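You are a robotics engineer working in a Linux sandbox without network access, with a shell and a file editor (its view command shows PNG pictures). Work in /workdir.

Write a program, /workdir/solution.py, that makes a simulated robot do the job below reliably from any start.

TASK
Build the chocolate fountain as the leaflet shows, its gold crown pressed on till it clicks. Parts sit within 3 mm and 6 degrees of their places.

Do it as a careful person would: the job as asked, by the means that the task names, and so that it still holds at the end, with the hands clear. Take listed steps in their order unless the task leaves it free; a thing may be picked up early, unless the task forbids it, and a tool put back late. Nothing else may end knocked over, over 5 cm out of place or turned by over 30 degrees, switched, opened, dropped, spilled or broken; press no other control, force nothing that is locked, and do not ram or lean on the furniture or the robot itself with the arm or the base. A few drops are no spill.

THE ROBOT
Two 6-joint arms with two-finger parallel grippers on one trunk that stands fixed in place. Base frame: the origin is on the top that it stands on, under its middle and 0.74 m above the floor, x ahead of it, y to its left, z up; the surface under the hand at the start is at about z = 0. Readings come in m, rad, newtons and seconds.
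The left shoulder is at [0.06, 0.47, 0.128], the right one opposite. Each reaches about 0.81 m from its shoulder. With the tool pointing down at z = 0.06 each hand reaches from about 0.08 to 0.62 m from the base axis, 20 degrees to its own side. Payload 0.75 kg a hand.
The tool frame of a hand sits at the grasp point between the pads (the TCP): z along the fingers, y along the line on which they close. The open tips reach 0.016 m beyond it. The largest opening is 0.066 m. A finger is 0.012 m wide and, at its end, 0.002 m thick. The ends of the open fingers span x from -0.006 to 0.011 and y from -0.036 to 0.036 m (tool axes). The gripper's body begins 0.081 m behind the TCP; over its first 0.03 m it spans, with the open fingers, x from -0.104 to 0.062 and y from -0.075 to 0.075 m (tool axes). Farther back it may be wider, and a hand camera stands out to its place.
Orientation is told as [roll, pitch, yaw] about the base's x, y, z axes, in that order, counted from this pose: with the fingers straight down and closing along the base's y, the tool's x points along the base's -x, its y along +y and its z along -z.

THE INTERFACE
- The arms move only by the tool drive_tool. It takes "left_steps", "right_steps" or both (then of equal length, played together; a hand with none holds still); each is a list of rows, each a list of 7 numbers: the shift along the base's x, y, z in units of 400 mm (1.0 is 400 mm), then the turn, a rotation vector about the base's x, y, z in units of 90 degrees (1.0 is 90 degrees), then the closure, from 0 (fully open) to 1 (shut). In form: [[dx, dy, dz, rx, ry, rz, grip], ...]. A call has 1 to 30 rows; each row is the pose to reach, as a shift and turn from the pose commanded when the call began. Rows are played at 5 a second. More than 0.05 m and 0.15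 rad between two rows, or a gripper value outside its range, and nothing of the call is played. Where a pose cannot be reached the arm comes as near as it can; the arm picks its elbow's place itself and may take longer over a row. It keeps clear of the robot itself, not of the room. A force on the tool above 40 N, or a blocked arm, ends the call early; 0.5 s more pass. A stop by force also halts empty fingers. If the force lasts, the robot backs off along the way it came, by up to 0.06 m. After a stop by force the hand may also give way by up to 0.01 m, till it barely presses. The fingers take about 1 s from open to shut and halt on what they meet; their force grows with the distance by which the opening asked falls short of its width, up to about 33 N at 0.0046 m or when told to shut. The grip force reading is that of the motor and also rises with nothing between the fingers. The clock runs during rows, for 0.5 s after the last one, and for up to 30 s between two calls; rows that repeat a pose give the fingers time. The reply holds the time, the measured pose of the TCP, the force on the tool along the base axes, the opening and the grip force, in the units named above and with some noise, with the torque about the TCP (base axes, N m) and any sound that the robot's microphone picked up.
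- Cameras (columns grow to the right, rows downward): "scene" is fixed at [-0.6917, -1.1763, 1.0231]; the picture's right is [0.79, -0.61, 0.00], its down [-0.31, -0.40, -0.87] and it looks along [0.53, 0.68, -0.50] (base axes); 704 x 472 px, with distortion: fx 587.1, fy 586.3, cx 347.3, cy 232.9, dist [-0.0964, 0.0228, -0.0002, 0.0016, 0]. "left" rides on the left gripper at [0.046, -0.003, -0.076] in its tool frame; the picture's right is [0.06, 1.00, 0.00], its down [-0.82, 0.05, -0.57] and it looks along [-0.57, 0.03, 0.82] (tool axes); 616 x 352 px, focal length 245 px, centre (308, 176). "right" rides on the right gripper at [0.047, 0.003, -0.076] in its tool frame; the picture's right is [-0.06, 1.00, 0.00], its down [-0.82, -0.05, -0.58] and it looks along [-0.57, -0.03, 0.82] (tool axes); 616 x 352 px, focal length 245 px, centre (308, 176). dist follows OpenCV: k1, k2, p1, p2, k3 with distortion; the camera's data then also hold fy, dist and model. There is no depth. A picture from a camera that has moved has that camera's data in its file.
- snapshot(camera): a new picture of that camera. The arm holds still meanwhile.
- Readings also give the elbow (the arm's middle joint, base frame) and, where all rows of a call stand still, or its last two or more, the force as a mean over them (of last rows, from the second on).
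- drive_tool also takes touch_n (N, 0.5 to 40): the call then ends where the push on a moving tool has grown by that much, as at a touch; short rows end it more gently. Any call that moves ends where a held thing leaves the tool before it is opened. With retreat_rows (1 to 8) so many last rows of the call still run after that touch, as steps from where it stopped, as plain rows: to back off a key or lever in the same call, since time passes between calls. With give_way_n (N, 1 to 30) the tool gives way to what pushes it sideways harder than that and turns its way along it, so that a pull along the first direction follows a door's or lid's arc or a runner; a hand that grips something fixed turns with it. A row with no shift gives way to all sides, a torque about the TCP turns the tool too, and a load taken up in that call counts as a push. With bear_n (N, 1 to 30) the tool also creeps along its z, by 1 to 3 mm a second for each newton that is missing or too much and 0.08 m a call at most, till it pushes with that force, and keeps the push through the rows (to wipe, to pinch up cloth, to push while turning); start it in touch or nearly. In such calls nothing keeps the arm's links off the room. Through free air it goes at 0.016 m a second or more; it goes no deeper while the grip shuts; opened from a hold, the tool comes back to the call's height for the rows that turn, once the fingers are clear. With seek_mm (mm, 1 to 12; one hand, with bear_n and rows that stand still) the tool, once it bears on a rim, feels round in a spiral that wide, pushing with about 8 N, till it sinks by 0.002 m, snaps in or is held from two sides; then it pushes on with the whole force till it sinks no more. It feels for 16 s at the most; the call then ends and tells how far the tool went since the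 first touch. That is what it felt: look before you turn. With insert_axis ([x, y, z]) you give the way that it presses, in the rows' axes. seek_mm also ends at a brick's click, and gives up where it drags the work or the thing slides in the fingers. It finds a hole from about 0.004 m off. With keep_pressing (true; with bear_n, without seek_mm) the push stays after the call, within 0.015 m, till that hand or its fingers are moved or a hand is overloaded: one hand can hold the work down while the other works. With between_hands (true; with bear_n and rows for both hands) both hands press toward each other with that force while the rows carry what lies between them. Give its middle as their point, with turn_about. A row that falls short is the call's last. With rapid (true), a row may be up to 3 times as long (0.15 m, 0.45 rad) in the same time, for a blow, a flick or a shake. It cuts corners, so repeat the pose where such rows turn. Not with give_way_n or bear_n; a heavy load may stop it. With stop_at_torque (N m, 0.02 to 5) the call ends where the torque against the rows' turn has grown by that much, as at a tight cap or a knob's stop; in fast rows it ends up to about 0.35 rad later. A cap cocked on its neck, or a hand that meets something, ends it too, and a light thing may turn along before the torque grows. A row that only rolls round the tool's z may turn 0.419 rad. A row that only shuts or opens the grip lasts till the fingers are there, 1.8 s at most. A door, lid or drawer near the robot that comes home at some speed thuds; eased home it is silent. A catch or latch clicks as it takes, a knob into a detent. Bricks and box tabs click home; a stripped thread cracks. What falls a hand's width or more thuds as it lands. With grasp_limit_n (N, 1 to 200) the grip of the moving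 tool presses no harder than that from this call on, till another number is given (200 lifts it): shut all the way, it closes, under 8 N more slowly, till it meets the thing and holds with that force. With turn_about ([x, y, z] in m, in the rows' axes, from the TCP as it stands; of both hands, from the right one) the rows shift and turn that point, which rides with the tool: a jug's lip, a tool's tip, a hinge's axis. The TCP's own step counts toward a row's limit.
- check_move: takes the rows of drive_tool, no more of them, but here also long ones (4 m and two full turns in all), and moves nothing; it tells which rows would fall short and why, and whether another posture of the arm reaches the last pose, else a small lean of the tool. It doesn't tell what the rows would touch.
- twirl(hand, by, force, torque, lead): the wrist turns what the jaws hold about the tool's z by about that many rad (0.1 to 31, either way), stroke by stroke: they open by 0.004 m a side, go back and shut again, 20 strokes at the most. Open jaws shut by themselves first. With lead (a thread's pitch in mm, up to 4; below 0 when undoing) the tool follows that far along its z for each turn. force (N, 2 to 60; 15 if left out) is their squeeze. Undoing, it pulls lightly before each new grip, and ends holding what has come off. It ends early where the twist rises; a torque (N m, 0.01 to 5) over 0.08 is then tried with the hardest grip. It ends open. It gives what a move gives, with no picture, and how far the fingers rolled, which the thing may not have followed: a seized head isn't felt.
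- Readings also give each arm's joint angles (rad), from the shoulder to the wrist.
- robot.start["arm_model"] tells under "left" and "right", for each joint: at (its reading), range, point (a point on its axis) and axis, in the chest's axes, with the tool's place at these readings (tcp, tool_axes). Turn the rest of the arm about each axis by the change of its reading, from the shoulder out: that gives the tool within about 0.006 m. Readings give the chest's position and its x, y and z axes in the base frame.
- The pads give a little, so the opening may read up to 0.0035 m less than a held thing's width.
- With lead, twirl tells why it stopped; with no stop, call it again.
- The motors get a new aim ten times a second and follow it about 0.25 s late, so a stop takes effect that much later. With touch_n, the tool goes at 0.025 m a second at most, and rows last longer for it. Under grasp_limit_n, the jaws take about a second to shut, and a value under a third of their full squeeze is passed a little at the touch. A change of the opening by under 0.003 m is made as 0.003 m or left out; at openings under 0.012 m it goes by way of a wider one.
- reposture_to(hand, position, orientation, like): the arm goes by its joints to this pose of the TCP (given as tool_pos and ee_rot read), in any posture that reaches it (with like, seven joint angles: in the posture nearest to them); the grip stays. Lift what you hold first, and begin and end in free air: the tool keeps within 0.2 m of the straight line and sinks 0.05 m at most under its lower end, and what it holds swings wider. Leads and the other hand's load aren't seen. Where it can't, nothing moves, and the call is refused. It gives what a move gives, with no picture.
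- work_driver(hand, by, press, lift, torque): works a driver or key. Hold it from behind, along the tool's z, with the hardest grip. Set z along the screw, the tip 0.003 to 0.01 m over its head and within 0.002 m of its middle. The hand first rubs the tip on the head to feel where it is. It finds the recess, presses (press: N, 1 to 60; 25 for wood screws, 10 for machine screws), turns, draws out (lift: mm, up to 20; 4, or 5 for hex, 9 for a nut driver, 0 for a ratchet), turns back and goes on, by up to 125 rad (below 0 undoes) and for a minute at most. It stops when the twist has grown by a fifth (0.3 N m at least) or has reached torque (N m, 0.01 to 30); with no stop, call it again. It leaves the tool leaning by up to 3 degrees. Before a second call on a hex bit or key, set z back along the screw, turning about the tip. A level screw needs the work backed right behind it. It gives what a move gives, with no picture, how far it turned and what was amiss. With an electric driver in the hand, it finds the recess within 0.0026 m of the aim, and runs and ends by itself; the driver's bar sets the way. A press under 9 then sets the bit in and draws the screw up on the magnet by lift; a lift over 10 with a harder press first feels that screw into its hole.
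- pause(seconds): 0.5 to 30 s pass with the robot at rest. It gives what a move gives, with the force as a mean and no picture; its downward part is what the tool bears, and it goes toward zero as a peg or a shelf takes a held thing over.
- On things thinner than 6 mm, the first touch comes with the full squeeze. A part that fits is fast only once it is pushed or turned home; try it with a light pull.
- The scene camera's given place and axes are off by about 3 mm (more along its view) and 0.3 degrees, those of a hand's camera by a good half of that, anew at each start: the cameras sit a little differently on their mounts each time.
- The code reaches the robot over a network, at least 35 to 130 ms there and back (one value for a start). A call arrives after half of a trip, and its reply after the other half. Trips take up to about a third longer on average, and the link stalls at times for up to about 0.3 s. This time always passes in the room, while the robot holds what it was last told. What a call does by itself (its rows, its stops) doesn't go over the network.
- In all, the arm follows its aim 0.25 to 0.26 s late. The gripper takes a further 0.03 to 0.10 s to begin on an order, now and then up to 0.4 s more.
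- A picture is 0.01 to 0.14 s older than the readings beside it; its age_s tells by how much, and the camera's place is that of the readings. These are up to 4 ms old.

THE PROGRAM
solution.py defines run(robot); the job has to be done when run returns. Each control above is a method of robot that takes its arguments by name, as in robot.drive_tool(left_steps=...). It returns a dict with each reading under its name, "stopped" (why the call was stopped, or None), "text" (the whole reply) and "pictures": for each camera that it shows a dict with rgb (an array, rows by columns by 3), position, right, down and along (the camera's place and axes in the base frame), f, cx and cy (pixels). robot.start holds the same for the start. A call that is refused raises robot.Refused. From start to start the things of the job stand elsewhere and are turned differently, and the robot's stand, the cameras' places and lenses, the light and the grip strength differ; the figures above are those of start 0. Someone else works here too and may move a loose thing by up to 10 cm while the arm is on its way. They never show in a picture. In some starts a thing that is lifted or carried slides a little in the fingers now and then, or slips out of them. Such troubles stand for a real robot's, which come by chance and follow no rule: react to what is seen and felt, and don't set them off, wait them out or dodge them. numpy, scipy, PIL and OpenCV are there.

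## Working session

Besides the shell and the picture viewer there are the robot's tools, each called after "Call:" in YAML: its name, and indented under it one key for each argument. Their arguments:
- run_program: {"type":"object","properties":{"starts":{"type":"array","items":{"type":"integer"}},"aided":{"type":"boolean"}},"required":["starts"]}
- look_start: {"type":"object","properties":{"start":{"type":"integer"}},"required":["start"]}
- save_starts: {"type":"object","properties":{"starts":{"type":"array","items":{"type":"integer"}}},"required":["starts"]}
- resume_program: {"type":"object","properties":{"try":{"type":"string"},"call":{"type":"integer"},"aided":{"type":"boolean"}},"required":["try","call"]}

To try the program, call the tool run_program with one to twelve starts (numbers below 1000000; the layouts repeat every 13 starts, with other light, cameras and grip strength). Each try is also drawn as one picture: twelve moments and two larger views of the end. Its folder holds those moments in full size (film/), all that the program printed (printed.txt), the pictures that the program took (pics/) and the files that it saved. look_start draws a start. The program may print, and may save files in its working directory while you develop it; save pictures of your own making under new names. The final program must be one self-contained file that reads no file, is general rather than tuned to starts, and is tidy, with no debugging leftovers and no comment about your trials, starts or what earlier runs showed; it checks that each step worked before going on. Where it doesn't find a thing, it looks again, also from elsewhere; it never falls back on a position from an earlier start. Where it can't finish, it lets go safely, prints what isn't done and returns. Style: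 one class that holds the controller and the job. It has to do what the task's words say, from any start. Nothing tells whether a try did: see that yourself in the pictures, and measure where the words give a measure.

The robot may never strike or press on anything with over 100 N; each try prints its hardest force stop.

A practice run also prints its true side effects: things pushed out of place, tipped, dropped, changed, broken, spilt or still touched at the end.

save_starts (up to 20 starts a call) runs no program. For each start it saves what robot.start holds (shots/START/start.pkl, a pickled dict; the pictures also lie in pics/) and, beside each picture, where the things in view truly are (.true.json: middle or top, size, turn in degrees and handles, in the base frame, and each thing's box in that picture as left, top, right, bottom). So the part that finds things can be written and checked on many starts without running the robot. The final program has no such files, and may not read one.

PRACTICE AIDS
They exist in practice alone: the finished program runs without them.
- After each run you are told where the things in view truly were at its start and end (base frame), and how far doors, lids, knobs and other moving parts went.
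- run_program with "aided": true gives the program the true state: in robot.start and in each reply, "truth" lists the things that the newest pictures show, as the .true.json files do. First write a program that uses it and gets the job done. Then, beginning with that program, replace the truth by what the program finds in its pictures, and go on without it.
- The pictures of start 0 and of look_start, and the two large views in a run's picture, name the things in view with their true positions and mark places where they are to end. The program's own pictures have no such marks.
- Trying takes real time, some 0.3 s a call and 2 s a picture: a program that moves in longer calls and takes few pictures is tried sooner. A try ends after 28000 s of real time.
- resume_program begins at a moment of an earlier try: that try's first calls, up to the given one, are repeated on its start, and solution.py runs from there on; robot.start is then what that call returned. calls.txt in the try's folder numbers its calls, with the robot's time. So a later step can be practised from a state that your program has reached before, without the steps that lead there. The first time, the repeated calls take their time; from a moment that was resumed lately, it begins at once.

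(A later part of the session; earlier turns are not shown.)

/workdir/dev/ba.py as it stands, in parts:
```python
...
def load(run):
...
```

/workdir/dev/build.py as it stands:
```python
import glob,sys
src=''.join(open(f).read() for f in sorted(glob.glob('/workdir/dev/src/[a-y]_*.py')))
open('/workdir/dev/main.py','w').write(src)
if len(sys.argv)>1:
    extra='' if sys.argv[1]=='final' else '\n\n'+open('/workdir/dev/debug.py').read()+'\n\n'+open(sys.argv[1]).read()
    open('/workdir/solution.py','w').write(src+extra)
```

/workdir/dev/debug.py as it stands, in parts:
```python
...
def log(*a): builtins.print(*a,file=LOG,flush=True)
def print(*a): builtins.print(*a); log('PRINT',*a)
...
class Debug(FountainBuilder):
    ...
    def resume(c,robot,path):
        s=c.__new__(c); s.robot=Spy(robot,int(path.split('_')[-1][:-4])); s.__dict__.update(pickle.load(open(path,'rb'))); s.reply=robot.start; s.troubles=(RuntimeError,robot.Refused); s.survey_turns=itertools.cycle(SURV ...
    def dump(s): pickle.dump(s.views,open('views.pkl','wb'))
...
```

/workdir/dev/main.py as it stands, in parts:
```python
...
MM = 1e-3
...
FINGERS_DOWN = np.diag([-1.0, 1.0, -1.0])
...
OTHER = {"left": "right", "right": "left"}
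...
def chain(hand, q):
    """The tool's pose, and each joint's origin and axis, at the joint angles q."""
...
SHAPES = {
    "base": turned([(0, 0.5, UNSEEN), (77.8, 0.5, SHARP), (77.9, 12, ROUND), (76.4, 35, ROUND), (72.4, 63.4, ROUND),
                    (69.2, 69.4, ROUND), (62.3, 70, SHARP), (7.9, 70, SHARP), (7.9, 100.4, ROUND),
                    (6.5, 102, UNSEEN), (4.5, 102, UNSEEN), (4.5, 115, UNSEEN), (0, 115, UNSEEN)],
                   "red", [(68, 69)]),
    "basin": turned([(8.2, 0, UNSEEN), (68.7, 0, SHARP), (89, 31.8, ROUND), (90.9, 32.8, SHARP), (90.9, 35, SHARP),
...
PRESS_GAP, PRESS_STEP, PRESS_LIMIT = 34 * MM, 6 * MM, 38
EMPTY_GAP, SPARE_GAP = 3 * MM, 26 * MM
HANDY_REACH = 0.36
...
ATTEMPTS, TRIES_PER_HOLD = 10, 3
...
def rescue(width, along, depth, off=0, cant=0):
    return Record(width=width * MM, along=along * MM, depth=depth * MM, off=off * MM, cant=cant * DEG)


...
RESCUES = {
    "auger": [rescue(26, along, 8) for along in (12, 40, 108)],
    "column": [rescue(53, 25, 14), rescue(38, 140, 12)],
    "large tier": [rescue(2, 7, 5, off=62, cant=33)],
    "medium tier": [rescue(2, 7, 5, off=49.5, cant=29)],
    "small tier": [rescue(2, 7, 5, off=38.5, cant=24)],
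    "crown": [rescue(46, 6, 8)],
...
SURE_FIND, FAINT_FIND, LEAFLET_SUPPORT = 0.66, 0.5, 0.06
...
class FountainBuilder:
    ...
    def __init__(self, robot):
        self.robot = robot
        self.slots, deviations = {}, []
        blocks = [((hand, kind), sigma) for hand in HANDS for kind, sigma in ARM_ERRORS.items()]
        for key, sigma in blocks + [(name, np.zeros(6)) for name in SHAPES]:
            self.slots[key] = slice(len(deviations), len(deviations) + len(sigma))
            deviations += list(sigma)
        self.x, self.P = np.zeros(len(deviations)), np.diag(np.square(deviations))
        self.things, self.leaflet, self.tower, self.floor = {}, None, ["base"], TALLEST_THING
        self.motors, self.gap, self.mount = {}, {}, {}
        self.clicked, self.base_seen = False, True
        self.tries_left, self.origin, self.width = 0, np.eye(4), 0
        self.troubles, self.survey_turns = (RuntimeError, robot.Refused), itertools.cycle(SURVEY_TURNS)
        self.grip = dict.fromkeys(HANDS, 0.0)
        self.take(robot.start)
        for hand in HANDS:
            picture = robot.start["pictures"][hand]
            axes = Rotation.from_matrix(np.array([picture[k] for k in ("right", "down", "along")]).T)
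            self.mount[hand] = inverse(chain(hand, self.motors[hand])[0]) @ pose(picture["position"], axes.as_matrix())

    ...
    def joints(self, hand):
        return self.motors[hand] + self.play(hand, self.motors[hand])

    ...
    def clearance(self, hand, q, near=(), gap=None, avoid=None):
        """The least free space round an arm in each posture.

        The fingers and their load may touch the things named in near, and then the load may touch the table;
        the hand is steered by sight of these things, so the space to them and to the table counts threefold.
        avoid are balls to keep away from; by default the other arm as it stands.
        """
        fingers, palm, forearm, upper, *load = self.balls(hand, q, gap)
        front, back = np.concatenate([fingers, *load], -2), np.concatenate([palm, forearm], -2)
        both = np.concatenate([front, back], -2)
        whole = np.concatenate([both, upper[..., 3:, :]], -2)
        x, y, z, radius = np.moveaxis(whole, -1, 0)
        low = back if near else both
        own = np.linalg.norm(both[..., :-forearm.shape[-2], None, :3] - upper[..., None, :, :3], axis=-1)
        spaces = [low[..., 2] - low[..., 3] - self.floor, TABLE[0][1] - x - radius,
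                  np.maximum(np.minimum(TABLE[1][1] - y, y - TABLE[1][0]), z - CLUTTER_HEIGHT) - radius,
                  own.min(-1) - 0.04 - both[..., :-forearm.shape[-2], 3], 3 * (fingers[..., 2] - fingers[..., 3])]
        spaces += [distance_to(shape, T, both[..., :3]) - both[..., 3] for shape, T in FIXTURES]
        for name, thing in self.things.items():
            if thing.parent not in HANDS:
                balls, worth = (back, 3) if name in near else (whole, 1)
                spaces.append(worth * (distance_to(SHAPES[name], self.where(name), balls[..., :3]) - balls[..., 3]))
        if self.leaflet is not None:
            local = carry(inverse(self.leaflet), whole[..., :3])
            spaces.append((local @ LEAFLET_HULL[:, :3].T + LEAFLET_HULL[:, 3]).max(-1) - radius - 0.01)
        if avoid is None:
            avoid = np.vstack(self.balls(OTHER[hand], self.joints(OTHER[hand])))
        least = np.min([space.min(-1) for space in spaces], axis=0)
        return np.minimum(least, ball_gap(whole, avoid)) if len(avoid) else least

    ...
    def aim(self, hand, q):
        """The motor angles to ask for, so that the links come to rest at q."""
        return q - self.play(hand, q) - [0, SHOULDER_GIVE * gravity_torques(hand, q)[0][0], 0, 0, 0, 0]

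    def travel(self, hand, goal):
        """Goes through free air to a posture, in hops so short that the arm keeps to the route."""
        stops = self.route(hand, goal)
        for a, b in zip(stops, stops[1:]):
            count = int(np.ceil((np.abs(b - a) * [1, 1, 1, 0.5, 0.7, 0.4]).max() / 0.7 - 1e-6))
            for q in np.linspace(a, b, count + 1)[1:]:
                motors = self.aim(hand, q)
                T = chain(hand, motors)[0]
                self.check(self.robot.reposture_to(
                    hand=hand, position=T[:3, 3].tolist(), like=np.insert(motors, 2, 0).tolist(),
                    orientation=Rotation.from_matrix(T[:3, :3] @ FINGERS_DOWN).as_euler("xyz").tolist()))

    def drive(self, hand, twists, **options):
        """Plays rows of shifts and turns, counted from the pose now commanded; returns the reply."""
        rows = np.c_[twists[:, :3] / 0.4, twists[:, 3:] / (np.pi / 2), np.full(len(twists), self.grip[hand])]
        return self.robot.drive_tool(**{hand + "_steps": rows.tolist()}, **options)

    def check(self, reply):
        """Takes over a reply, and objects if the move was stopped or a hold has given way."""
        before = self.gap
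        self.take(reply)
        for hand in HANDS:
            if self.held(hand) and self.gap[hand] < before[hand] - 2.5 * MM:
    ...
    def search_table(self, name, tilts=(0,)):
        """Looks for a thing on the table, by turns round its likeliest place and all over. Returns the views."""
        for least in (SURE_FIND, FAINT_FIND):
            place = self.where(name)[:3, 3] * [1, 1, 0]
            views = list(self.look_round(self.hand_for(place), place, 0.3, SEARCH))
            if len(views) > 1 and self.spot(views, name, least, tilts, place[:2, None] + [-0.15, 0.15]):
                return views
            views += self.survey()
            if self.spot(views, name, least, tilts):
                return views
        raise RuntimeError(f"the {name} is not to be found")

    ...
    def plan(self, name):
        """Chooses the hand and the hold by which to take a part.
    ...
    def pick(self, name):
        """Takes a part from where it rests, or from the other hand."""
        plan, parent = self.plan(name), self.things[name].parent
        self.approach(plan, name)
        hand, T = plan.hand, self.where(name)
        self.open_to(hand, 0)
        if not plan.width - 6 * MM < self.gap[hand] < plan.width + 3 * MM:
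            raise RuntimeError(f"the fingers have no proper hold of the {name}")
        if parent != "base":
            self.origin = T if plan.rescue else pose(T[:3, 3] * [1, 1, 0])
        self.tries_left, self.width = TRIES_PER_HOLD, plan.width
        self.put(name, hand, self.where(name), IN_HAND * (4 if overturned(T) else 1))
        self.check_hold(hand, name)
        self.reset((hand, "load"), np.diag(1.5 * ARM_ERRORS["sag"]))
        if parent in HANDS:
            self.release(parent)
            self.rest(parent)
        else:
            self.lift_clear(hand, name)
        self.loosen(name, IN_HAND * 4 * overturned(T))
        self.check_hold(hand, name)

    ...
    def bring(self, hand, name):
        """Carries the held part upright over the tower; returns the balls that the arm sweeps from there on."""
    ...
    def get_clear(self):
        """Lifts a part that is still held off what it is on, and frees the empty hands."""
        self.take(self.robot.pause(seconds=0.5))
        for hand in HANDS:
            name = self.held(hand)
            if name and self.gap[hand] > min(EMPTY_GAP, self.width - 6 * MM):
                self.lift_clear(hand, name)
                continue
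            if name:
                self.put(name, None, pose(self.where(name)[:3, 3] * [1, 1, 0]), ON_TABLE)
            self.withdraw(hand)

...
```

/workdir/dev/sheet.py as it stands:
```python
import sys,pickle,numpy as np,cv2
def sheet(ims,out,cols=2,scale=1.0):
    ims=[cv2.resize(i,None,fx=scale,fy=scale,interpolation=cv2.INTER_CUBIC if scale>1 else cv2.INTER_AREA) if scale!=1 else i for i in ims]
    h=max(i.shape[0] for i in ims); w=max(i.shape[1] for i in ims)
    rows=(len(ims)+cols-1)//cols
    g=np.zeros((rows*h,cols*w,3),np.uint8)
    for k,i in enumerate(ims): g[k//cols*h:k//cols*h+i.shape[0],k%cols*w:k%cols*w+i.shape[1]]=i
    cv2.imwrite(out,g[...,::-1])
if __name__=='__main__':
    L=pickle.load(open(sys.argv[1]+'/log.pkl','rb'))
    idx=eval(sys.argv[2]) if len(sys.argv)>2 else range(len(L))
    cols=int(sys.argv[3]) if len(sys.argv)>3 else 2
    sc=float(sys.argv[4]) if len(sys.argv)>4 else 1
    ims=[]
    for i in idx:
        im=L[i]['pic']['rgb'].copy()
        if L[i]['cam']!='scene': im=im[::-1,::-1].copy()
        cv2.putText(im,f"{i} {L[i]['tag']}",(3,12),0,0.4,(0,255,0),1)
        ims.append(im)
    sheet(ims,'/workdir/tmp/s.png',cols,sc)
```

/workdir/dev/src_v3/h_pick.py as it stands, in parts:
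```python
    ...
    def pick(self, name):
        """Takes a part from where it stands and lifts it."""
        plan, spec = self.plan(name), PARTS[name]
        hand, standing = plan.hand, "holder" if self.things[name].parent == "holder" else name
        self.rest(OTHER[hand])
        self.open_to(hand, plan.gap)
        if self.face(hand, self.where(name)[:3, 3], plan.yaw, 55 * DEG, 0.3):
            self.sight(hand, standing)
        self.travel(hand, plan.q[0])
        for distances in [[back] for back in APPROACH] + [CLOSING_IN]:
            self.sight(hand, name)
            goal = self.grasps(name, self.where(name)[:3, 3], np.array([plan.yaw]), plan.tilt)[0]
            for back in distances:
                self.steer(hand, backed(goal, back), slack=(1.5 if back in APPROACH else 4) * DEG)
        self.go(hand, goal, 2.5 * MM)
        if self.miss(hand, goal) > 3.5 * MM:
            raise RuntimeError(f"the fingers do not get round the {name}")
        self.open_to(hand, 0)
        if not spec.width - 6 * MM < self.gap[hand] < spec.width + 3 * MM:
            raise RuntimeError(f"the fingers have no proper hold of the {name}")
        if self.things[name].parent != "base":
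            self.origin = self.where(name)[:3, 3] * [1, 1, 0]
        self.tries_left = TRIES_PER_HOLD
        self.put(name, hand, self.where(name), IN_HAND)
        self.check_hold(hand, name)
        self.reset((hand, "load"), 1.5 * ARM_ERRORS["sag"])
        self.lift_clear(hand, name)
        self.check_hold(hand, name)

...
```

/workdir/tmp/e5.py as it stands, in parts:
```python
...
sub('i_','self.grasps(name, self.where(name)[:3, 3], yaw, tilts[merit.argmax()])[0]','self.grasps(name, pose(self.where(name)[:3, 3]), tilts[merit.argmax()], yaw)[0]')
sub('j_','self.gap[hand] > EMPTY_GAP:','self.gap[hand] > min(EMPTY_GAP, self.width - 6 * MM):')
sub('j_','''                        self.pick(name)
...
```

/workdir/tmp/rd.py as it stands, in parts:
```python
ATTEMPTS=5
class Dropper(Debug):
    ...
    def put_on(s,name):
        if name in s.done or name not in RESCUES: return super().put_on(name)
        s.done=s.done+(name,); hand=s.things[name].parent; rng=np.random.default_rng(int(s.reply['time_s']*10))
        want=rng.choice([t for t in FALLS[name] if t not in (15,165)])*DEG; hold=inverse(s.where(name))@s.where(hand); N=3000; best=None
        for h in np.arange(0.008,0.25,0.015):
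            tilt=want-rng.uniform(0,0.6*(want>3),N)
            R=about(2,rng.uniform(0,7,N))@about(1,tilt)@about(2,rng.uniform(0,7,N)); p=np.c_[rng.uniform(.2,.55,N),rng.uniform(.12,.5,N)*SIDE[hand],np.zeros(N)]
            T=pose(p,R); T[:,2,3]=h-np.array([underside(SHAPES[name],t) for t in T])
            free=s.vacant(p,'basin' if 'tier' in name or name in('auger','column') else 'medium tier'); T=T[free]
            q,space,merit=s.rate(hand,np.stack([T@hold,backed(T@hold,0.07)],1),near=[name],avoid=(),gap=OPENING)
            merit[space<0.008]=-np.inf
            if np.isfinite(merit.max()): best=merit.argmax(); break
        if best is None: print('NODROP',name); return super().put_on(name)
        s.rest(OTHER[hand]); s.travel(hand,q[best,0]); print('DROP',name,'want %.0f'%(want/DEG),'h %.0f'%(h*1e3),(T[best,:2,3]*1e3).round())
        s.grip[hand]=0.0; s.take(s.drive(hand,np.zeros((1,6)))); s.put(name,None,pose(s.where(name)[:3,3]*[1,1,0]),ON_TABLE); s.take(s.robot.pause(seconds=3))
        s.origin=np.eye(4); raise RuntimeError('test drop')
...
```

```bash
cd /workdir; sed -n 1391,1417p runs/040_start108/log.txt | cut -c1-170; python3 - <<'E'
import pickle
v=pickle.load(open('runs/040_start108/views.pkl','rb'))
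x=[w for w in v if 238<w['n']<257]
print([w['n'] for w in x]); print(x[-1]['truth']['auger'], x[-1]['truth']['auger holder'],x[-1]['truth']['fountain base'])
E
cat tmp/show.py | head -30
```

```text
PLAN auger left tilt 36 yaw -145 w 26 direct False q [  41.8   10.1  128.6   48.3   50.8 -135.5]
  drive 239 left cmd [0. 0. 0.] [0. 0. 0.] got [-0.6  0.7 -0.9] [-0.  0. -0.] gap 52.2 F [ 2.3 -0.8  0.4]  
    guess auger on None 1 views 1 poses -> True [307.8 238.4   5.8] yaw -48
    fit 242 left auger+0 n0 sc 0.84 sur 4.2 [-1.5  1.8 13. ] [ 3.8 11.2  6.9]
    fit 242 left auger+0 n0 sc 0.87 sur 2.4 [-1.5  1.9 14. ] [ 3.5 10.4  6. ]
    guess auger on None 1 views 1 poses -> True [301.1 237.2   7.3] yaw -48
    fit 245 left auger+0 n0 sc 0.72 sur 1.4 [-0.6  1.7 -0.5] [ 0.6  6.  14.1]
    fit 245 left auger+0 n0 sc 0.70 sur 0.8 [ 0.4  1.8 -0.8] [0.7 2.7 5.8]
  drive 246 left cmd [-11.4  -8.9  -5.2] [ 2.7 -1.8  2.5] got [-13.3  -9.  -15.6] [ 3.2 -0.2  2.2] gap 52.2 F [ 9.5 -4.9 -1.6]  
    guess auger on None 1 views 1 poses -> True [301.1 236.8  10.1] yaw -48
    fit 247 left auger+0 n0 sc 0.74 sur 0.3 [ 0.1  0.5 -1.3] [ 0.8 -1.9 -4.2]
    fit 247 left auger+0 n0 sc 0.75 sur 0.3 [ 0.1  0.5 -1.3] [ 0.7 -2.  -4.4]
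  drive 248 left cmd [-12.1 -18.3 -26.9] [-0.2 -1.9  0.2] got [-10.3 -19.  -16.8] [-0.6 -3.4  0.3] gap 52.2 F [1.6 0.6 4.1]  
    guess auger on None 1 views 1 poses -> True [301.4 237.8  11.5] yaw -47
    fit 249 left auger+0 n0 sc 0.74 sur 0.4 [ 0.5  0.2 -0.9] [ 1.  -2.4 -5.2]
    fit 249 left auger+0 n0 sc 0.74 sur 0.4 [ 1.   0.1 -0.8] [ 1.1 -4.3 -9.2]
  drive 250 left cmd [ -9.9 -10.2 -32.7] [ 0.  0. -0.] got [-10.  -11.5 -32.9] [-0.4  0.1  0.3] gap 52.2 F [1.6 0.1 5.4]  
    guess auger on None 1 views 1 poses -> True [301.7 238.5  13.1] yaw -48
    fit 251 left auger+0 n0 sc 0.66 sur 0.0 [-0.2  0.2  0.2] [0.  0.7 1.5]
    fit 251 left auger+0 n0 sc 0.65 sur 0.1 [0.7 0.1 0.2] [ 0.2 -2.2 -5. ]
  drive 252 left cmd [-3.1 -3.  -8.3] [ 0.  0. -0.] got [-3.8 -3.1 -9.1] [-0.2  0.1  0. ] gap 52.2 F [ 2.9 -0.8  4.5]  
  drive 253 left cmd [-0.8 -2.  -3.5] [ 0.  0. -0.] got [-1.  -1.8 -3.3] [ 0.   0.1 -0.1] gap 52.2 F [2.2 2.7 9.5]  
  drive 254 left cmd [-0.6 -1.5 -2.7] [ 0.  0. -0.] got [ 0.2 -0.2 -0.1] [ 0.  -0.   0.1] gap 52.5 F [ 2.1  9.2 19.3]  
  drive 255 left cmd [-0.8 -1.2 -2.6] [ 1.5  0.6 -0.3] got [ 0.2 -0.2 -0.6] [1.2 0.5 0.1] gap 52.5 F [-3.8 15.1 19.7]  
  drive 256 left cmd [-1.  -1.1 -2.1] [ 0.  0. -0.] got [ 0.1 -0.2 -0.1] [-0.1 -0.1  0.1] gap 52.9 F [-0.6 17.6 24.1]  
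   ! 257 drive_tool stopped in row 1 (left hand): the force on the tool passed its limit at 42 N (the readings are from after the stop); the commanded pose is now the mea
  drive 257 left cmd [0. 0. 0.] [0. 0. 0.] got [-2.7 -1.1 -1.3] [ 0.1  0.8 -0.2] gap 34.8 F [ 3.7 -3.9  0.6]  
[242, 245, 247, 249, 251]
{'name': 'auger', 'centre': [0.251, 0.194, 0.013], 'size': [0.027, 0.027, 0.145], 'yaw': -48.0, 'tilt': 90, 'foot_top_z': [-0.005, 0.032]} {'name': 'auger holder', 'centre': [0.29, 0.444, 0.017], 'size': [0.072, 0.072, 0.033], 'yaw': -120.0, 'tilt': 0, 'foot_top_z': [0.0, 0.033]} {'name': 'fountain base', 'centre': [0.325, 0.05, 0.058], 'size': [0.16, 0.16, 0.115], 'yaw': -90.0, 'tilt': 0, 'foot_top_z': [0.0, 0.115]}
import sys; sys.path.insert(0,'/workdir/dev')
from off import *
ns=eval(sys.argv[2]); V=loadsome(sys.argv[1],lambda i,n:min(ns)<=n<=max(ns)+8); ims=[]
for i,v in enumerate(V):
    if v.n in ns:
        b=builder(V[min(i+1,len(V)-1)].state if len(sys.argv)>4 and sys.argv[4]=='next' else v.state)
        im=overlay(b,v,list(b.things),2) if (len(sys.argv)<4 or sys.argv[3]!='raw') else cv2.resize(v.image.clip(0,255).astype(np.uint8)[::-1,::-1],None,fx=2,fy=2,interpolation=cv2.INTER_CUBIC)
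        cv2.putText(im,f'{v.n} {v.hand}',(5,25),0,0.8,(255,255,0),2); ims.append(im)
sheet(ims,'/workdir/tmp/s.png',2 if len(ims)>1 else 1,0.75 if len(ims)>1 else 1)
```

```bash
cd /workdir; grep -n -B3 "REFUSED" runs/0[34]*/log.txt | grep -v " fit " | cut -c1-520 | head -40
```

```text
runs/038_start143/log.txt-320-MARK picked large tier call 450 t=476.8
runs/038_start143/log.txt:321:   ! REFUSED reposture_to it found no way there; nothing moved {'hand': 'left', 'position': [0.3399638807919265, 0.06542706025946336, 0.4724924156013316], 'like': [1.1401903956844914, -0.06374048379644791, 0.0, 1.250932692129724, -0.5892356097716209, 0.8793098734498421, 0.7000083309718914], 'orientation': [-0.295925155060194, -1.1903493705415378, -0.3472552587667904]}
--
runs/040_start108/log.txt-4522-   ! 891 drive_tool None ['stops so far: 1, the hardest at 42 N']
runs/040_start108/log.txt-4523-  drive 891 left cmd [0. 0. 0.] [0. 0. 0.] got [ 0. -0.  0.] [0. 0. 0.] gap 65.9 F [ 0.5 -0.2  0.2]  
runs/040_start108/log.txt-4524-   ! 892 reposture_to None ['stops so far: 1, the hardest at 42 N']
runs/040_start108/log.txt:4525:   ! REFUSED reposture_to it found no way there; nothing moved {'hand': 'left', 'position': [0.3337305207042564, 0.13458290377373025, 0.2674706176603274], 'like': [0.45223518344493785, 0.11242028434388734, 0.0, 2.160139382403431, 1.9737484869210735, 1.4341627659680858, 0.828209949196324], 'orientation': [3.0168867617856074, 1.3588254406951523, -1.7792840433024397]}
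--
runs/040_start112/log.txt-2731-   ! 645 check_move None ['every row is in reach']
runs/040_start112/log.txt-2732-PLAN large tier left tilt 107 yaw -82 w 55 direct True q [ 45.2   3.6 122.  140.9  63.   32.1]
runs/040_start112/log.txt-2733-  drive 646 left cmd [0. 0. 0.] [0. 0. 0.] got [-0.  -0.1 -0. ] [-0.  0.  0.] gap 65.6 F [-0.2 -0.2  0.6]  
runs/040_start112/log.txt:2734:   ! REFUSED reposture_to it found no way there; nothing moved {'hand': 'left', 'position': [0.2877625454708117, 0.1336323132759365, 0.28233842569609796], 'like': [0.6137679871394718, -0.07048878723966077, 0.0, 2.4076544340978887, 2.3041509323064067, 1.3200180028597324, 0.5268841248078343], 'orientation': [-2.9259013888064027, 1.2639601830807181, -1.2408084377933613]}
--
runs/040_start112/log.txt-2895-MARK picked medium tier call 753 t=1056.0
runs/040_start112/log.txt:2896:   ! REFUSED reposture_to it found no way there; nothing moved {'hand': 'right', 'position': [0.25665498142432347, -0.24119401418559205, 0.1650274380332488], 'like': [1.5374059838208964, 0.33073598994299996, 0.0, 2.360082159367552, -1.4357612191862268, 1.8747320759579593, -0.37471602697913087], 'orientation': [-2.7789776319981048, 1.3405026247038108, 0.08363797602553391]}
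```

```bash
cd /workdir; cat > tmp/h1.py <<'E'
import sys; sys.path.insert(0,'dev')
from off import *
import pickle
for run,st,hand,like in [('038_start143',450,'left',[1.1401903956844914, -0.06374048379644791, 0.0, 1.250932692129724, -0.5892356097716209, 0.8793098734498421, 0.7000083309718914]),
 ('040_start112',753,'right',[1.5374059838208964, 0.33073598994299996, 0.0, 2.360082159367552, -1.4357612191862268, 1.8747320759579593, -0.37471602697913087])]:
    s=pickle.load(open(f'runs/{run}/state_{st}.pkl','rb'))
    a=s['motors'][hand]; b=np.delete(like,2)
    print(np.round(a,2),np.round(b,2), np.round(s['motors'][OTHER[hand]],2))
    T=chain(hand,np.linspace(a,b,11))[0]; print(np.round(T[:,:3,3].T,3))
E
python3 tmp/h1.py; sed -n 321,335p runs/038_start143/log.txt | cut -c1-150;  sed -n 2896,2910p runs/040_start112/log.txt | cut -c1-150
```

```text
[0.98 0.25 1.43 0.58 1.02 1.88] [ 1.14 -0.06  1.25 -0.59  0.88  0.7 ] [ 0.37 -0.5   1.71 -0.03  1.75  0.03]
[[ 0.27  0.28  0.29  0.3   0.31  0.32  0.32  0.33  0.34  0.34  0.34]
 [-0.01 -0.01 -0.    0.    0.01  0.01  0.02  0.03  0.04  0.05  0.07]
 [ 0.22  0.23  0.25  0.27  0.29  0.32  0.34  0.37  0.41  0.44  0.47]]
[-0.13  0.04  2.26  0.59  1.45 -2.4 ] [ 1.54  0.33  2.36 -1.44  1.87 -0.37] [ 0.36 -0.5   1.73 -0.02  1.78 -0.05]
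[[ 0.28  0.24  0.21  0.2   0.2   0.22  0.24  0.27  0.28  0.28  0.26]
 [-0.39 -0.39 -0.4  -0.42 -0.44 -0.44 -0.43 -0.41 -0.36 -0.3  -0.24]
 [ 0.09  0.07  0.06  0.06  0.07  0.08  0.09  0.11  0.13  0.15  0.17]]
   ! REFUSED reposture_to it found no way there; nothing moved {'hand': 'left', 'position': [0.3399638807919265, 0.06542706025946336, 0.47249241560133
PRINT Trouble with the large tier: it found no way there; nothing moved
RECOVER 451 large tier
  drive 453 right cmd [0. 0. 0.] [0. 0. 0.] got [ 0.  -0.1  0.1] [ 0. -0.  0.] gap 65.5 F [-1.6 -0.4 -2.5]  
    fit 454 left large tier+0 n0 sc 0.77 sur 0.1 [-0.   0.  -0.2] [ 0. -0. -0.]
    fit 454 left large tier+0 n0 sc 0.77 sur 0.0 [-0.1  0.  -0.2] [ 0.   0.2 -0. ]
    fit 460 left large tier+0 n0 sc 0.75 sur 0.7 [-0.  -0.1  0.4] [-0.1 -0.2  0.1]
    fit 460 left large tier+0 n0 sc 0.76 sur 0.0 [-0.1 -0.1  0.5] [-0.1  0.1  0.1]
    fit 463 left large tier+0 n0 sc 0.76 sur 0.1 [-0.  -0.   0.1] [ 0. -0.  0.]
    fit 463 left large tier+0 n0 sc 0.77 sur 0.0 [-0.  -0.   0.1] [ 0.  -0.1  0. ]
    fit 464 right base+0 n0 sc 0.84 sur 2.8 [-0.8 -0.1 -1.1] [ 0.   0.  -0.1]
    fit 464 right column+0 n0 sc 0.87 sur 1.0 [-0.   0.2 -0.9] [ 0.3 -0.   0.1]
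    fit 464 right large tier+0 n0 sc 0.84 sur 0.8 [0.  0.6 0.8] [ 0.1  0.  -0.1]
  OBS 464 | h 165.4 aside -0.83 -0.44 turn [-0.3 -0.5]
  drive 465 left cmd [ -0.7  -0.4 -25. ] [-0. -0.  0.] got [ -0.2  -1.1 -25.7] [ 0.1 -0.1  0. ] gap 52.8 F [  5.4 -10.9   4.2]  | h 139.8 aside -0.63 
   ! REFUSED reposture_to it found no way there; nothing moved {'hand': 'right', 'position': [0.25665498142432347, -0.24119401418559205, 0.16502743803
PRINT Trouble with the medium tier: it found no way there; nothing moved
RECOVER 757 medium tier
  drive 759 left cmd [0. 0. 0.] [0. 0. 0.] got [-0.1 -0.   0. ] [-0.  0. -0.] gap 65.7 F [ 2.  -0.8  0.1]  
    fit 760 right medium tier+0 n0 sc 0.68 sur 0.1 [ 0. -0. -0.] [0.  0.2 0.1]
    fit 760 right medium tier+0 n0 sc 0.68 sur 0.2 [ 0. -0. -0.] [ 0.1  0.6 -0. ]
    fit 766 right medium tier+0 n0 sc 0.74 sur 0.1 [-0.  -0.1  0. ] [-0.   0.  -0.1]
    fit 766 right medium tier+0 n0 sc 0.74 sur 0.8 [ 0.1 -0.1  0. ] [-0.1 -1.2  0.1]
    fit 771 right medium tier+0 n0 sc 0.70 sur 0.0 [ 0.  0. -0.] [-0.  0. -0.]
    fit 771 right medium tier+0 n0 sc 0.70 sur 0.2 [ 0. -0.  0.] [-0.1 -0.6  0. ]
    fit 772 left base+0 n0 sc 0.80 sur 2.4 [ 0.1 -0.5 -1. ] [0.2 0.  0. ]
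    fit 772 left column+0 n0 sc 0.87 sur 0.6 [-0.1  0.1 -0.3] [0.3 0.  0.2]
    fit 772 left medium tier+0 n0 sc 0.56 sur 0.7 [-0.2  0.4  0.4] [-0.3 -0.  -0.1]
  OBS 772 | h 121.2 aside -1.29 -2.29 turn [ 1.3 -0.5]
  drive 773 right cmd [ -1.4  -2.5 -25. ] [ 1.3 -0.5  0. ] got [ -0.3  -2.9 -25. ] [ 1.2 -0.5 -0.3] gap 48.2 F [ 8.2 16.6  5.8]  | h 96.2 aside -1.15 
```

```bash
cd /workdir; cp -r dev/src dev/src_v4; cat > tmp/e20.py <<'E'
import sys; sys.path.insert(0,'dev'); from ed import sub
sub('d_','''    "auger": [rescue(26, along, 8) for along in (12, 40, 108)],''','''    "auger": [rescue(26, 12, 6), rescue(26, 40, 6), rescue(6, 133, 6)],''')
sub('d_','''    "large tier": [rescue(2, 7, 5, off=62, cant=33)],
    "medium tier": [rescue(2, 7, 5, off=49.5, cant=29)],
    "small tier": [rescue(2, 7, 5, off=38.5, cant=24)],''','''    "large tier": [rescue(5, 7, 5, off=62, cant=33)],
    "medium tier": [rescue(5, 6, 4, off=50.3, cant=29)],
    "small tier": [rescue(5, 5, 3, off=39.5, cant=24)],''')
sub('d_','EMPTY_GAP, SPARE_GAP = 3 * MM, 26 * MM','EMPTY_GAP, SPARE_GAP, OVER_TABLE = 1.5 * MM, 26 * MM, 3 * MM')
sub('e_','self.tries_left, self.origin, self.width = 0, np.eye(4), 0','self.tries_left, self.origin = 0, np.eye(4)')
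sub('h_','if not plan.width - 6 * MM < self.gap[hand] < plan.width + 3 * MM:','if not max(EMPTY_GAP, plan.width - 6 * MM) < self.gap[hand] < plan.width + 3 * MM:')
sub('h_','self.tries_left, self.width = TRIES_PER_HOLD, plan.width','self.tries_left = TRIES_PER_HOLD')
sub('j_','self.gap[hand] > min(EMPTY_GAP, self.width - 6 * MM):','self.gap[hand] > EMPTY_GAP:')
sub('f_','''own.min(-1) - 0.04 - both[..., :-forearm.shape[-2], 3], 3 * (fingers[..., 2] - fingers[..., 3])]''','''own.min(-1) - 0.04 - both[..., :-forearm.shape[-2], 3],
                  3 * (fingers[..., 2] - fingers[..., 3] - OVER_TABLE)]''')
sub('g_','for least in (SURE_FIND, FAINT_FIND):','for least in (SURE_FIND, FAINT_FIND * SHAPES[name].clarity):')
sub('f_','''            for q in np.linspace(a, b, count + 1)[1:]:
                motors = self.aim(hand, q)
                T = chain(hand, motors)[0]
                self.check(self.robot.reposture_to(
                    hand=hand, position=T[:3, 3].tolist(), like=np.insert(motors, 2, 0).tolist(),
                    orientation=Rotation.from_matrix(T[:3, :3] @ FINGERS_DOWN).as_euler("xyz").tolist()))
''','''            for q in np.linspace(a, b, count + 1)[1:]:
                self.hop(hand, q)

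    def hop(self, hand, q, halvings=2):
        """Goes to a near posture; in two halves where the robot finds no way."""
        motors = self.aim(hand, q)
        T = chain(hand, motors)[0]
        try:
            self.check(self.robot.reposture_to(
                hand=hand, position=T[:3, 3].tolist(), like=np.insert(motors, 2, 0).tolist(),
                orientation=Rotation.from_matrix(T[:3, :3] @ FINGERS_DOWN).as_euler("xyz").tolist()))
        except self.robot.Refused:
            if not halvings:
                raise
            for stop in ((self.joints(hand) + q) / 2, q):
                self.hop(hand, stop, halvings - 1)
''')
E
python3 tmp/e20.py; python3 dev/build.py; python3 dev/lint.py; cat > tmp/rr.py <<'E'
def run(robot):
    s=Debug.resume(robot,'/workdir/runs/038_start143/state_450.pkl')
    try: s.bring('left','large tier')
    except Exception: log(traceback.format_exc()[-100:])
    s.dump()
E
python3 dev/build.py tmp/rr.py; (python3 tmp/dr.py "range(13)" > tmp/dr.out 2>&1 &)
```

```text
undefined set()
unused top {'run'}
unknown attr set() unused {'__init__', 'build'}
long [] lines 1773
```

Call:
resume_program:
  try: "038_start143"
  call: 450
  aided: true

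```text
start 143: the program ran to its end; ended at 482 s after 6 calls; force stops 0; side effects: cf large is still touched; cf large does not stay where it was left; picture: runs/043_start143/film.png
truly, at the start (base frame, m): fountain basin middle [0.345, 0.249, 0.018], turned -85.0 degrees; auger middle [0.189, 0.402, 0.093], turned -88.0 degrees; fountain column middle [0.132, 0.208, 0.078], turned 180.0 degrees; large fountain tier middle [0.279, -0.175, 0.017], turned -81.0 degrees; medium fountain tier middle [0.271, -0.334, 0.016], turned 89.0 degrees; small fountain tier middle [0.485, -0.171, 0.014], turned -71.0 degrees; auger guide middle [0.483, -0.285, 0.017], turned -136.0 degrees; fountain crown middle [0.2, 0.016, 0.013], turned 160.0 degrees; fountain base middle [0.375, 0.0, 0.058], turned -90.0 degrees; fountain leaflet middle [0.561, 0.327, 0.133], turned -91.0 degrees; auger holder middle [0.189, 0.402, 0.017], turned -88.0 degrees
truly, at the end (base frame, m): fountain basin middle [0.374, 0.0, 0.088], turned -138.0 degrees; fountain column middle [0.375, 0.0, 0.152], turned 149.0 degrees; large fountain tier middle [0.374, 0.004, 0.307], turned -176.0 degrees; medium fountain tier middle [0.271, -0.334, 0.016], turned 89.0 degrees; small fountain tier middle [0.485, -0.171, 0.014], turned -71.0 degrees; auger guide middle [0.483, -0.285, 0.017], turned -136.0 degrees; fountain crown middle [0.2, 0.016, 0.013], turned 160.0 degrees; fountain base middle [0.375, 0.0, 0.058], turned -90.0 degrees; fountain leaflet middle [0.561, 0.327, 0.133], turned -91.0 degrees
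```

```bash
cd /workdir; cat runs/043_start143/log.txt | cut -c1-420; python3 - <<'E'
import sys; sys.path.insert(0,'dev')
from off import *
E
```

```text
   MOVED 451 large fountain tier [0.263, -0.033, 0.218] [0.262, -0.032, 0.271] 93
   ! REFUSED reposture_to it found no way there; nothing moved {'hand': 'left', 'position': [0.3399638807919265, 0.06542706025946336, 0.4724924156013316], 'like': [1.1401903956844914, -0.06374048379644791, 0.0, 1.250932692129724, -0.5892356097716209, 0.8793098734498421, 0.7000083309718914], 'orientation': [-0.295925155060194, -1.1903493705415378, -0.3472552587667904]}
   MOVED 452 large fountain tier [0.262, -0.032, 0.271] [0.309, 0.004, 0.313] 56
   MOVED 453 large fountain tier [0.309, 0.004, 0.313] [0.351, 0.052, 0.425] 14
   MOVED 454 large fountain tier [0.351, 0.052, 0.425] [0.374, 0.004, 0.307] 1
    fit 455 left large tier+0 n0 sc 0.77 sur 0.3 [-0.1 -0.1  0.3] [-0.  -0.1  0. ]
    fit 455 left large tier+0 n0 sc 0.77 sur 0.0 [-0.1 -0.1  0.3] [-0.  -0.1  0. ]
```

```bash
cd /workdir; sed -i 's/^ATTEMPTS=5/ATTEMPTS=6/; s/if name in s.done or name not in RESCUES: return/if name in s.done or name not in RESCUES or name in SKIP[int(s.where("base")[1,3]*1e4+1e3)%2]: return/' tmp/rd.py; sed -i '1a SKIP=(("column","large tier","medium tier"),("auger","large tier","small tier"))' tmp/rd.py; head -8 tmp/rd.py; sleep 200; cat tmp/dr.out | tail -12; python3 dev/build.py tmp/rd.py
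```

```text
ATTEMPTS=6
SKIP=(("column","large tier","medium tier"),("auger","large tier","small tier"))
class Dropper(Debug):
    done=()
    def put_on(s,name):
        if name in s.done or name not in RESCUES or name in SKIP[int(s.where("base")[1,3]*1e4+1e3)%2]: return super().put_on(name)
        s.done=s.done+(name,); hand=s.things[name].parent; rng=np.random.default_rng(int(s.reply['time_s']*10))
        want=rng.choice([t for t in FALLS[name] if t not in (15,165)])*DEG; hold=inverse(s.where(name))@s.where(hand); N=3000; best=None
12 large tier  180 at [ 300. -167.] right lean 33 offer [ 45.   7.  97. 112.  54.  20.] take [ 61. -15. 100.  -3.  32.  74.] True gap 35  3s
12 medium tier 15 at [ 581. -312.] right lean 38  normal True
12 medium tier 165 at [ 653. -319.] right lean 27 offer [  77.   -2.  114. -109.   47.  -17.] take [37. 28. 74. 99. 88.  9.] True gap 34  3s
12 medium tier 180 at [ 692. -383.] right lean 29 offer [59. -4. 95. 31. 53. -7.] take [ 82.   3. 113. -94.  34. -93.] True gap 38  3s
12 small tier  15 at [386. -81.] right lean 50  normal True
12 small tier  165 at [403. -22.] right lean 42 offer [ 77.  -2.  99. -38.  35. -90.] take [38. 15. 99. 91. 85. 23.] True gap 34  4s
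12 small tier  180 at [ 431. -161.] right lean 24 offer [ 53.  -2.  85. -10.  30.  21.] take [45. 18. 72. 74. 30. 50.] True gap 35  3s
12 crown       77 at [ 350. -247.] right lean 23  normal True
12 crown       180 at [ 176. -231.] right lean 0 offer [ 53.  -2.  85. -10.  30.  21.] take [ 41.  22.  75. 110.  52.   4.] True gap 30  3s
12 guide       59 at [  95. -345.] right lean 32  normal True
12 guide       110 at [ 105. -233.] right lean 40 offer [ 45.   7.  97. 112.  54.  20.] take [  74.   -4.  106. -115.   40.  148.] True gap 24  4s
12 guide       180 at [ 157. -403.] right lean 30 offer [ 50.  14.  75.  40.  37. -25.] take [ 38.   0. 102.  84.  35.  11.] True gap 24  3s
```

```bash
cd /workdir; wc -l tmp/dr.out; grep -v True tmp/dr.out | cut -c1-170; grep auger tmp/dr.out | cut -c1-170
```

```text
221 tmp/dr.out
2 guide       59 at [ 721. -101.]  FAIL no hand can get at the guide
2 guide       110 at [ 625. -101.]  FAIL no hand can get at the guide
4 auger       90 at [267. 380.]  FAIL no hand can get at the auger
9 crown       77 at [575. -94.]  FAIL no hand can get at the crown
0 auger       90 at [271. 362.] left lean 30 offer [ 51. -11. 102.  23.  54.  29.] take [ 45.  34.  75. 104.  70. -17.] True gap 58  3s
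1 auger       90 at [279. 352.] left lean 0 offer [ 48.  -3.  88.  44.  55. -57.] take [65. -5. 86. -6. 29. 25.] True gap 46  2s
2 auger       90 at [113. 219.] right lean 60 offer [54. -6. 87.  1. 58.  3.] take [ 47.  15.  92. 103.  37.  11.] True gap 58  3s
3 auger       90 at [ 94. 346.] left lean 0 offer [ 54.  19.  81. 101.  57. -48.] take [ 45.  -6.  98.  62.  71. -13.] True gap 21  2s
4 auger       90 at [267. 380.]  FAIL no hand can get at the auger
5 auger       90 at [343. 265.] left lean 45 offer [ 40.  15.  84.  71.  73. -25.] take [  82.    6.  122. -132.   50.    8.] True gap 57  3s
6 auger       90 at [146. 257.] left lean 0 offer [ 48.  -3.  88.  44.  55. -57.] take [62. -2. 80. 12. 38.  3.] True gap 47  2s
7 auger       90 at [301. 476.] left lean 0 offer [ 48.  -3.  88.  44.  55. -57.] take [ 53.   1.  86.  60.  39. -66.] True gap 26  2s
8 auger       90 at [368. 389.] left lean 45 offer [ 40.  15.  84.  71.  73. -25.] take [  82.    6.  122. -132.   50.    8.] True gap 57  4s
9 auger       90 at [371. 443.] left lean 15 offer [ 50.  18.  72.  52.  61. -86.] take [ 64. -11. 104. -12.  26.  -2.] True gap 20  6s
10 auger       90 at [156. 408.] left lean 8 offer [ 47.   8.  97.  94.  56. -29.] take [ 46.  13.  90.  86.  76. -25.] True gap 21  2s
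11 auger       90 at [232. 325.] left lean 0 offer [ 48.  -3.  88.  44.  55. -57.] take [65. -5. 86. -6. 29. 25.] True gap 46  2s
12 auger       90 at [304. 408.] left lean 45 offer [ 40.  15.  84.  71.  73. -25.] take [  82.    6.  122. -132.   50.    8.] True gap 57  3s
```

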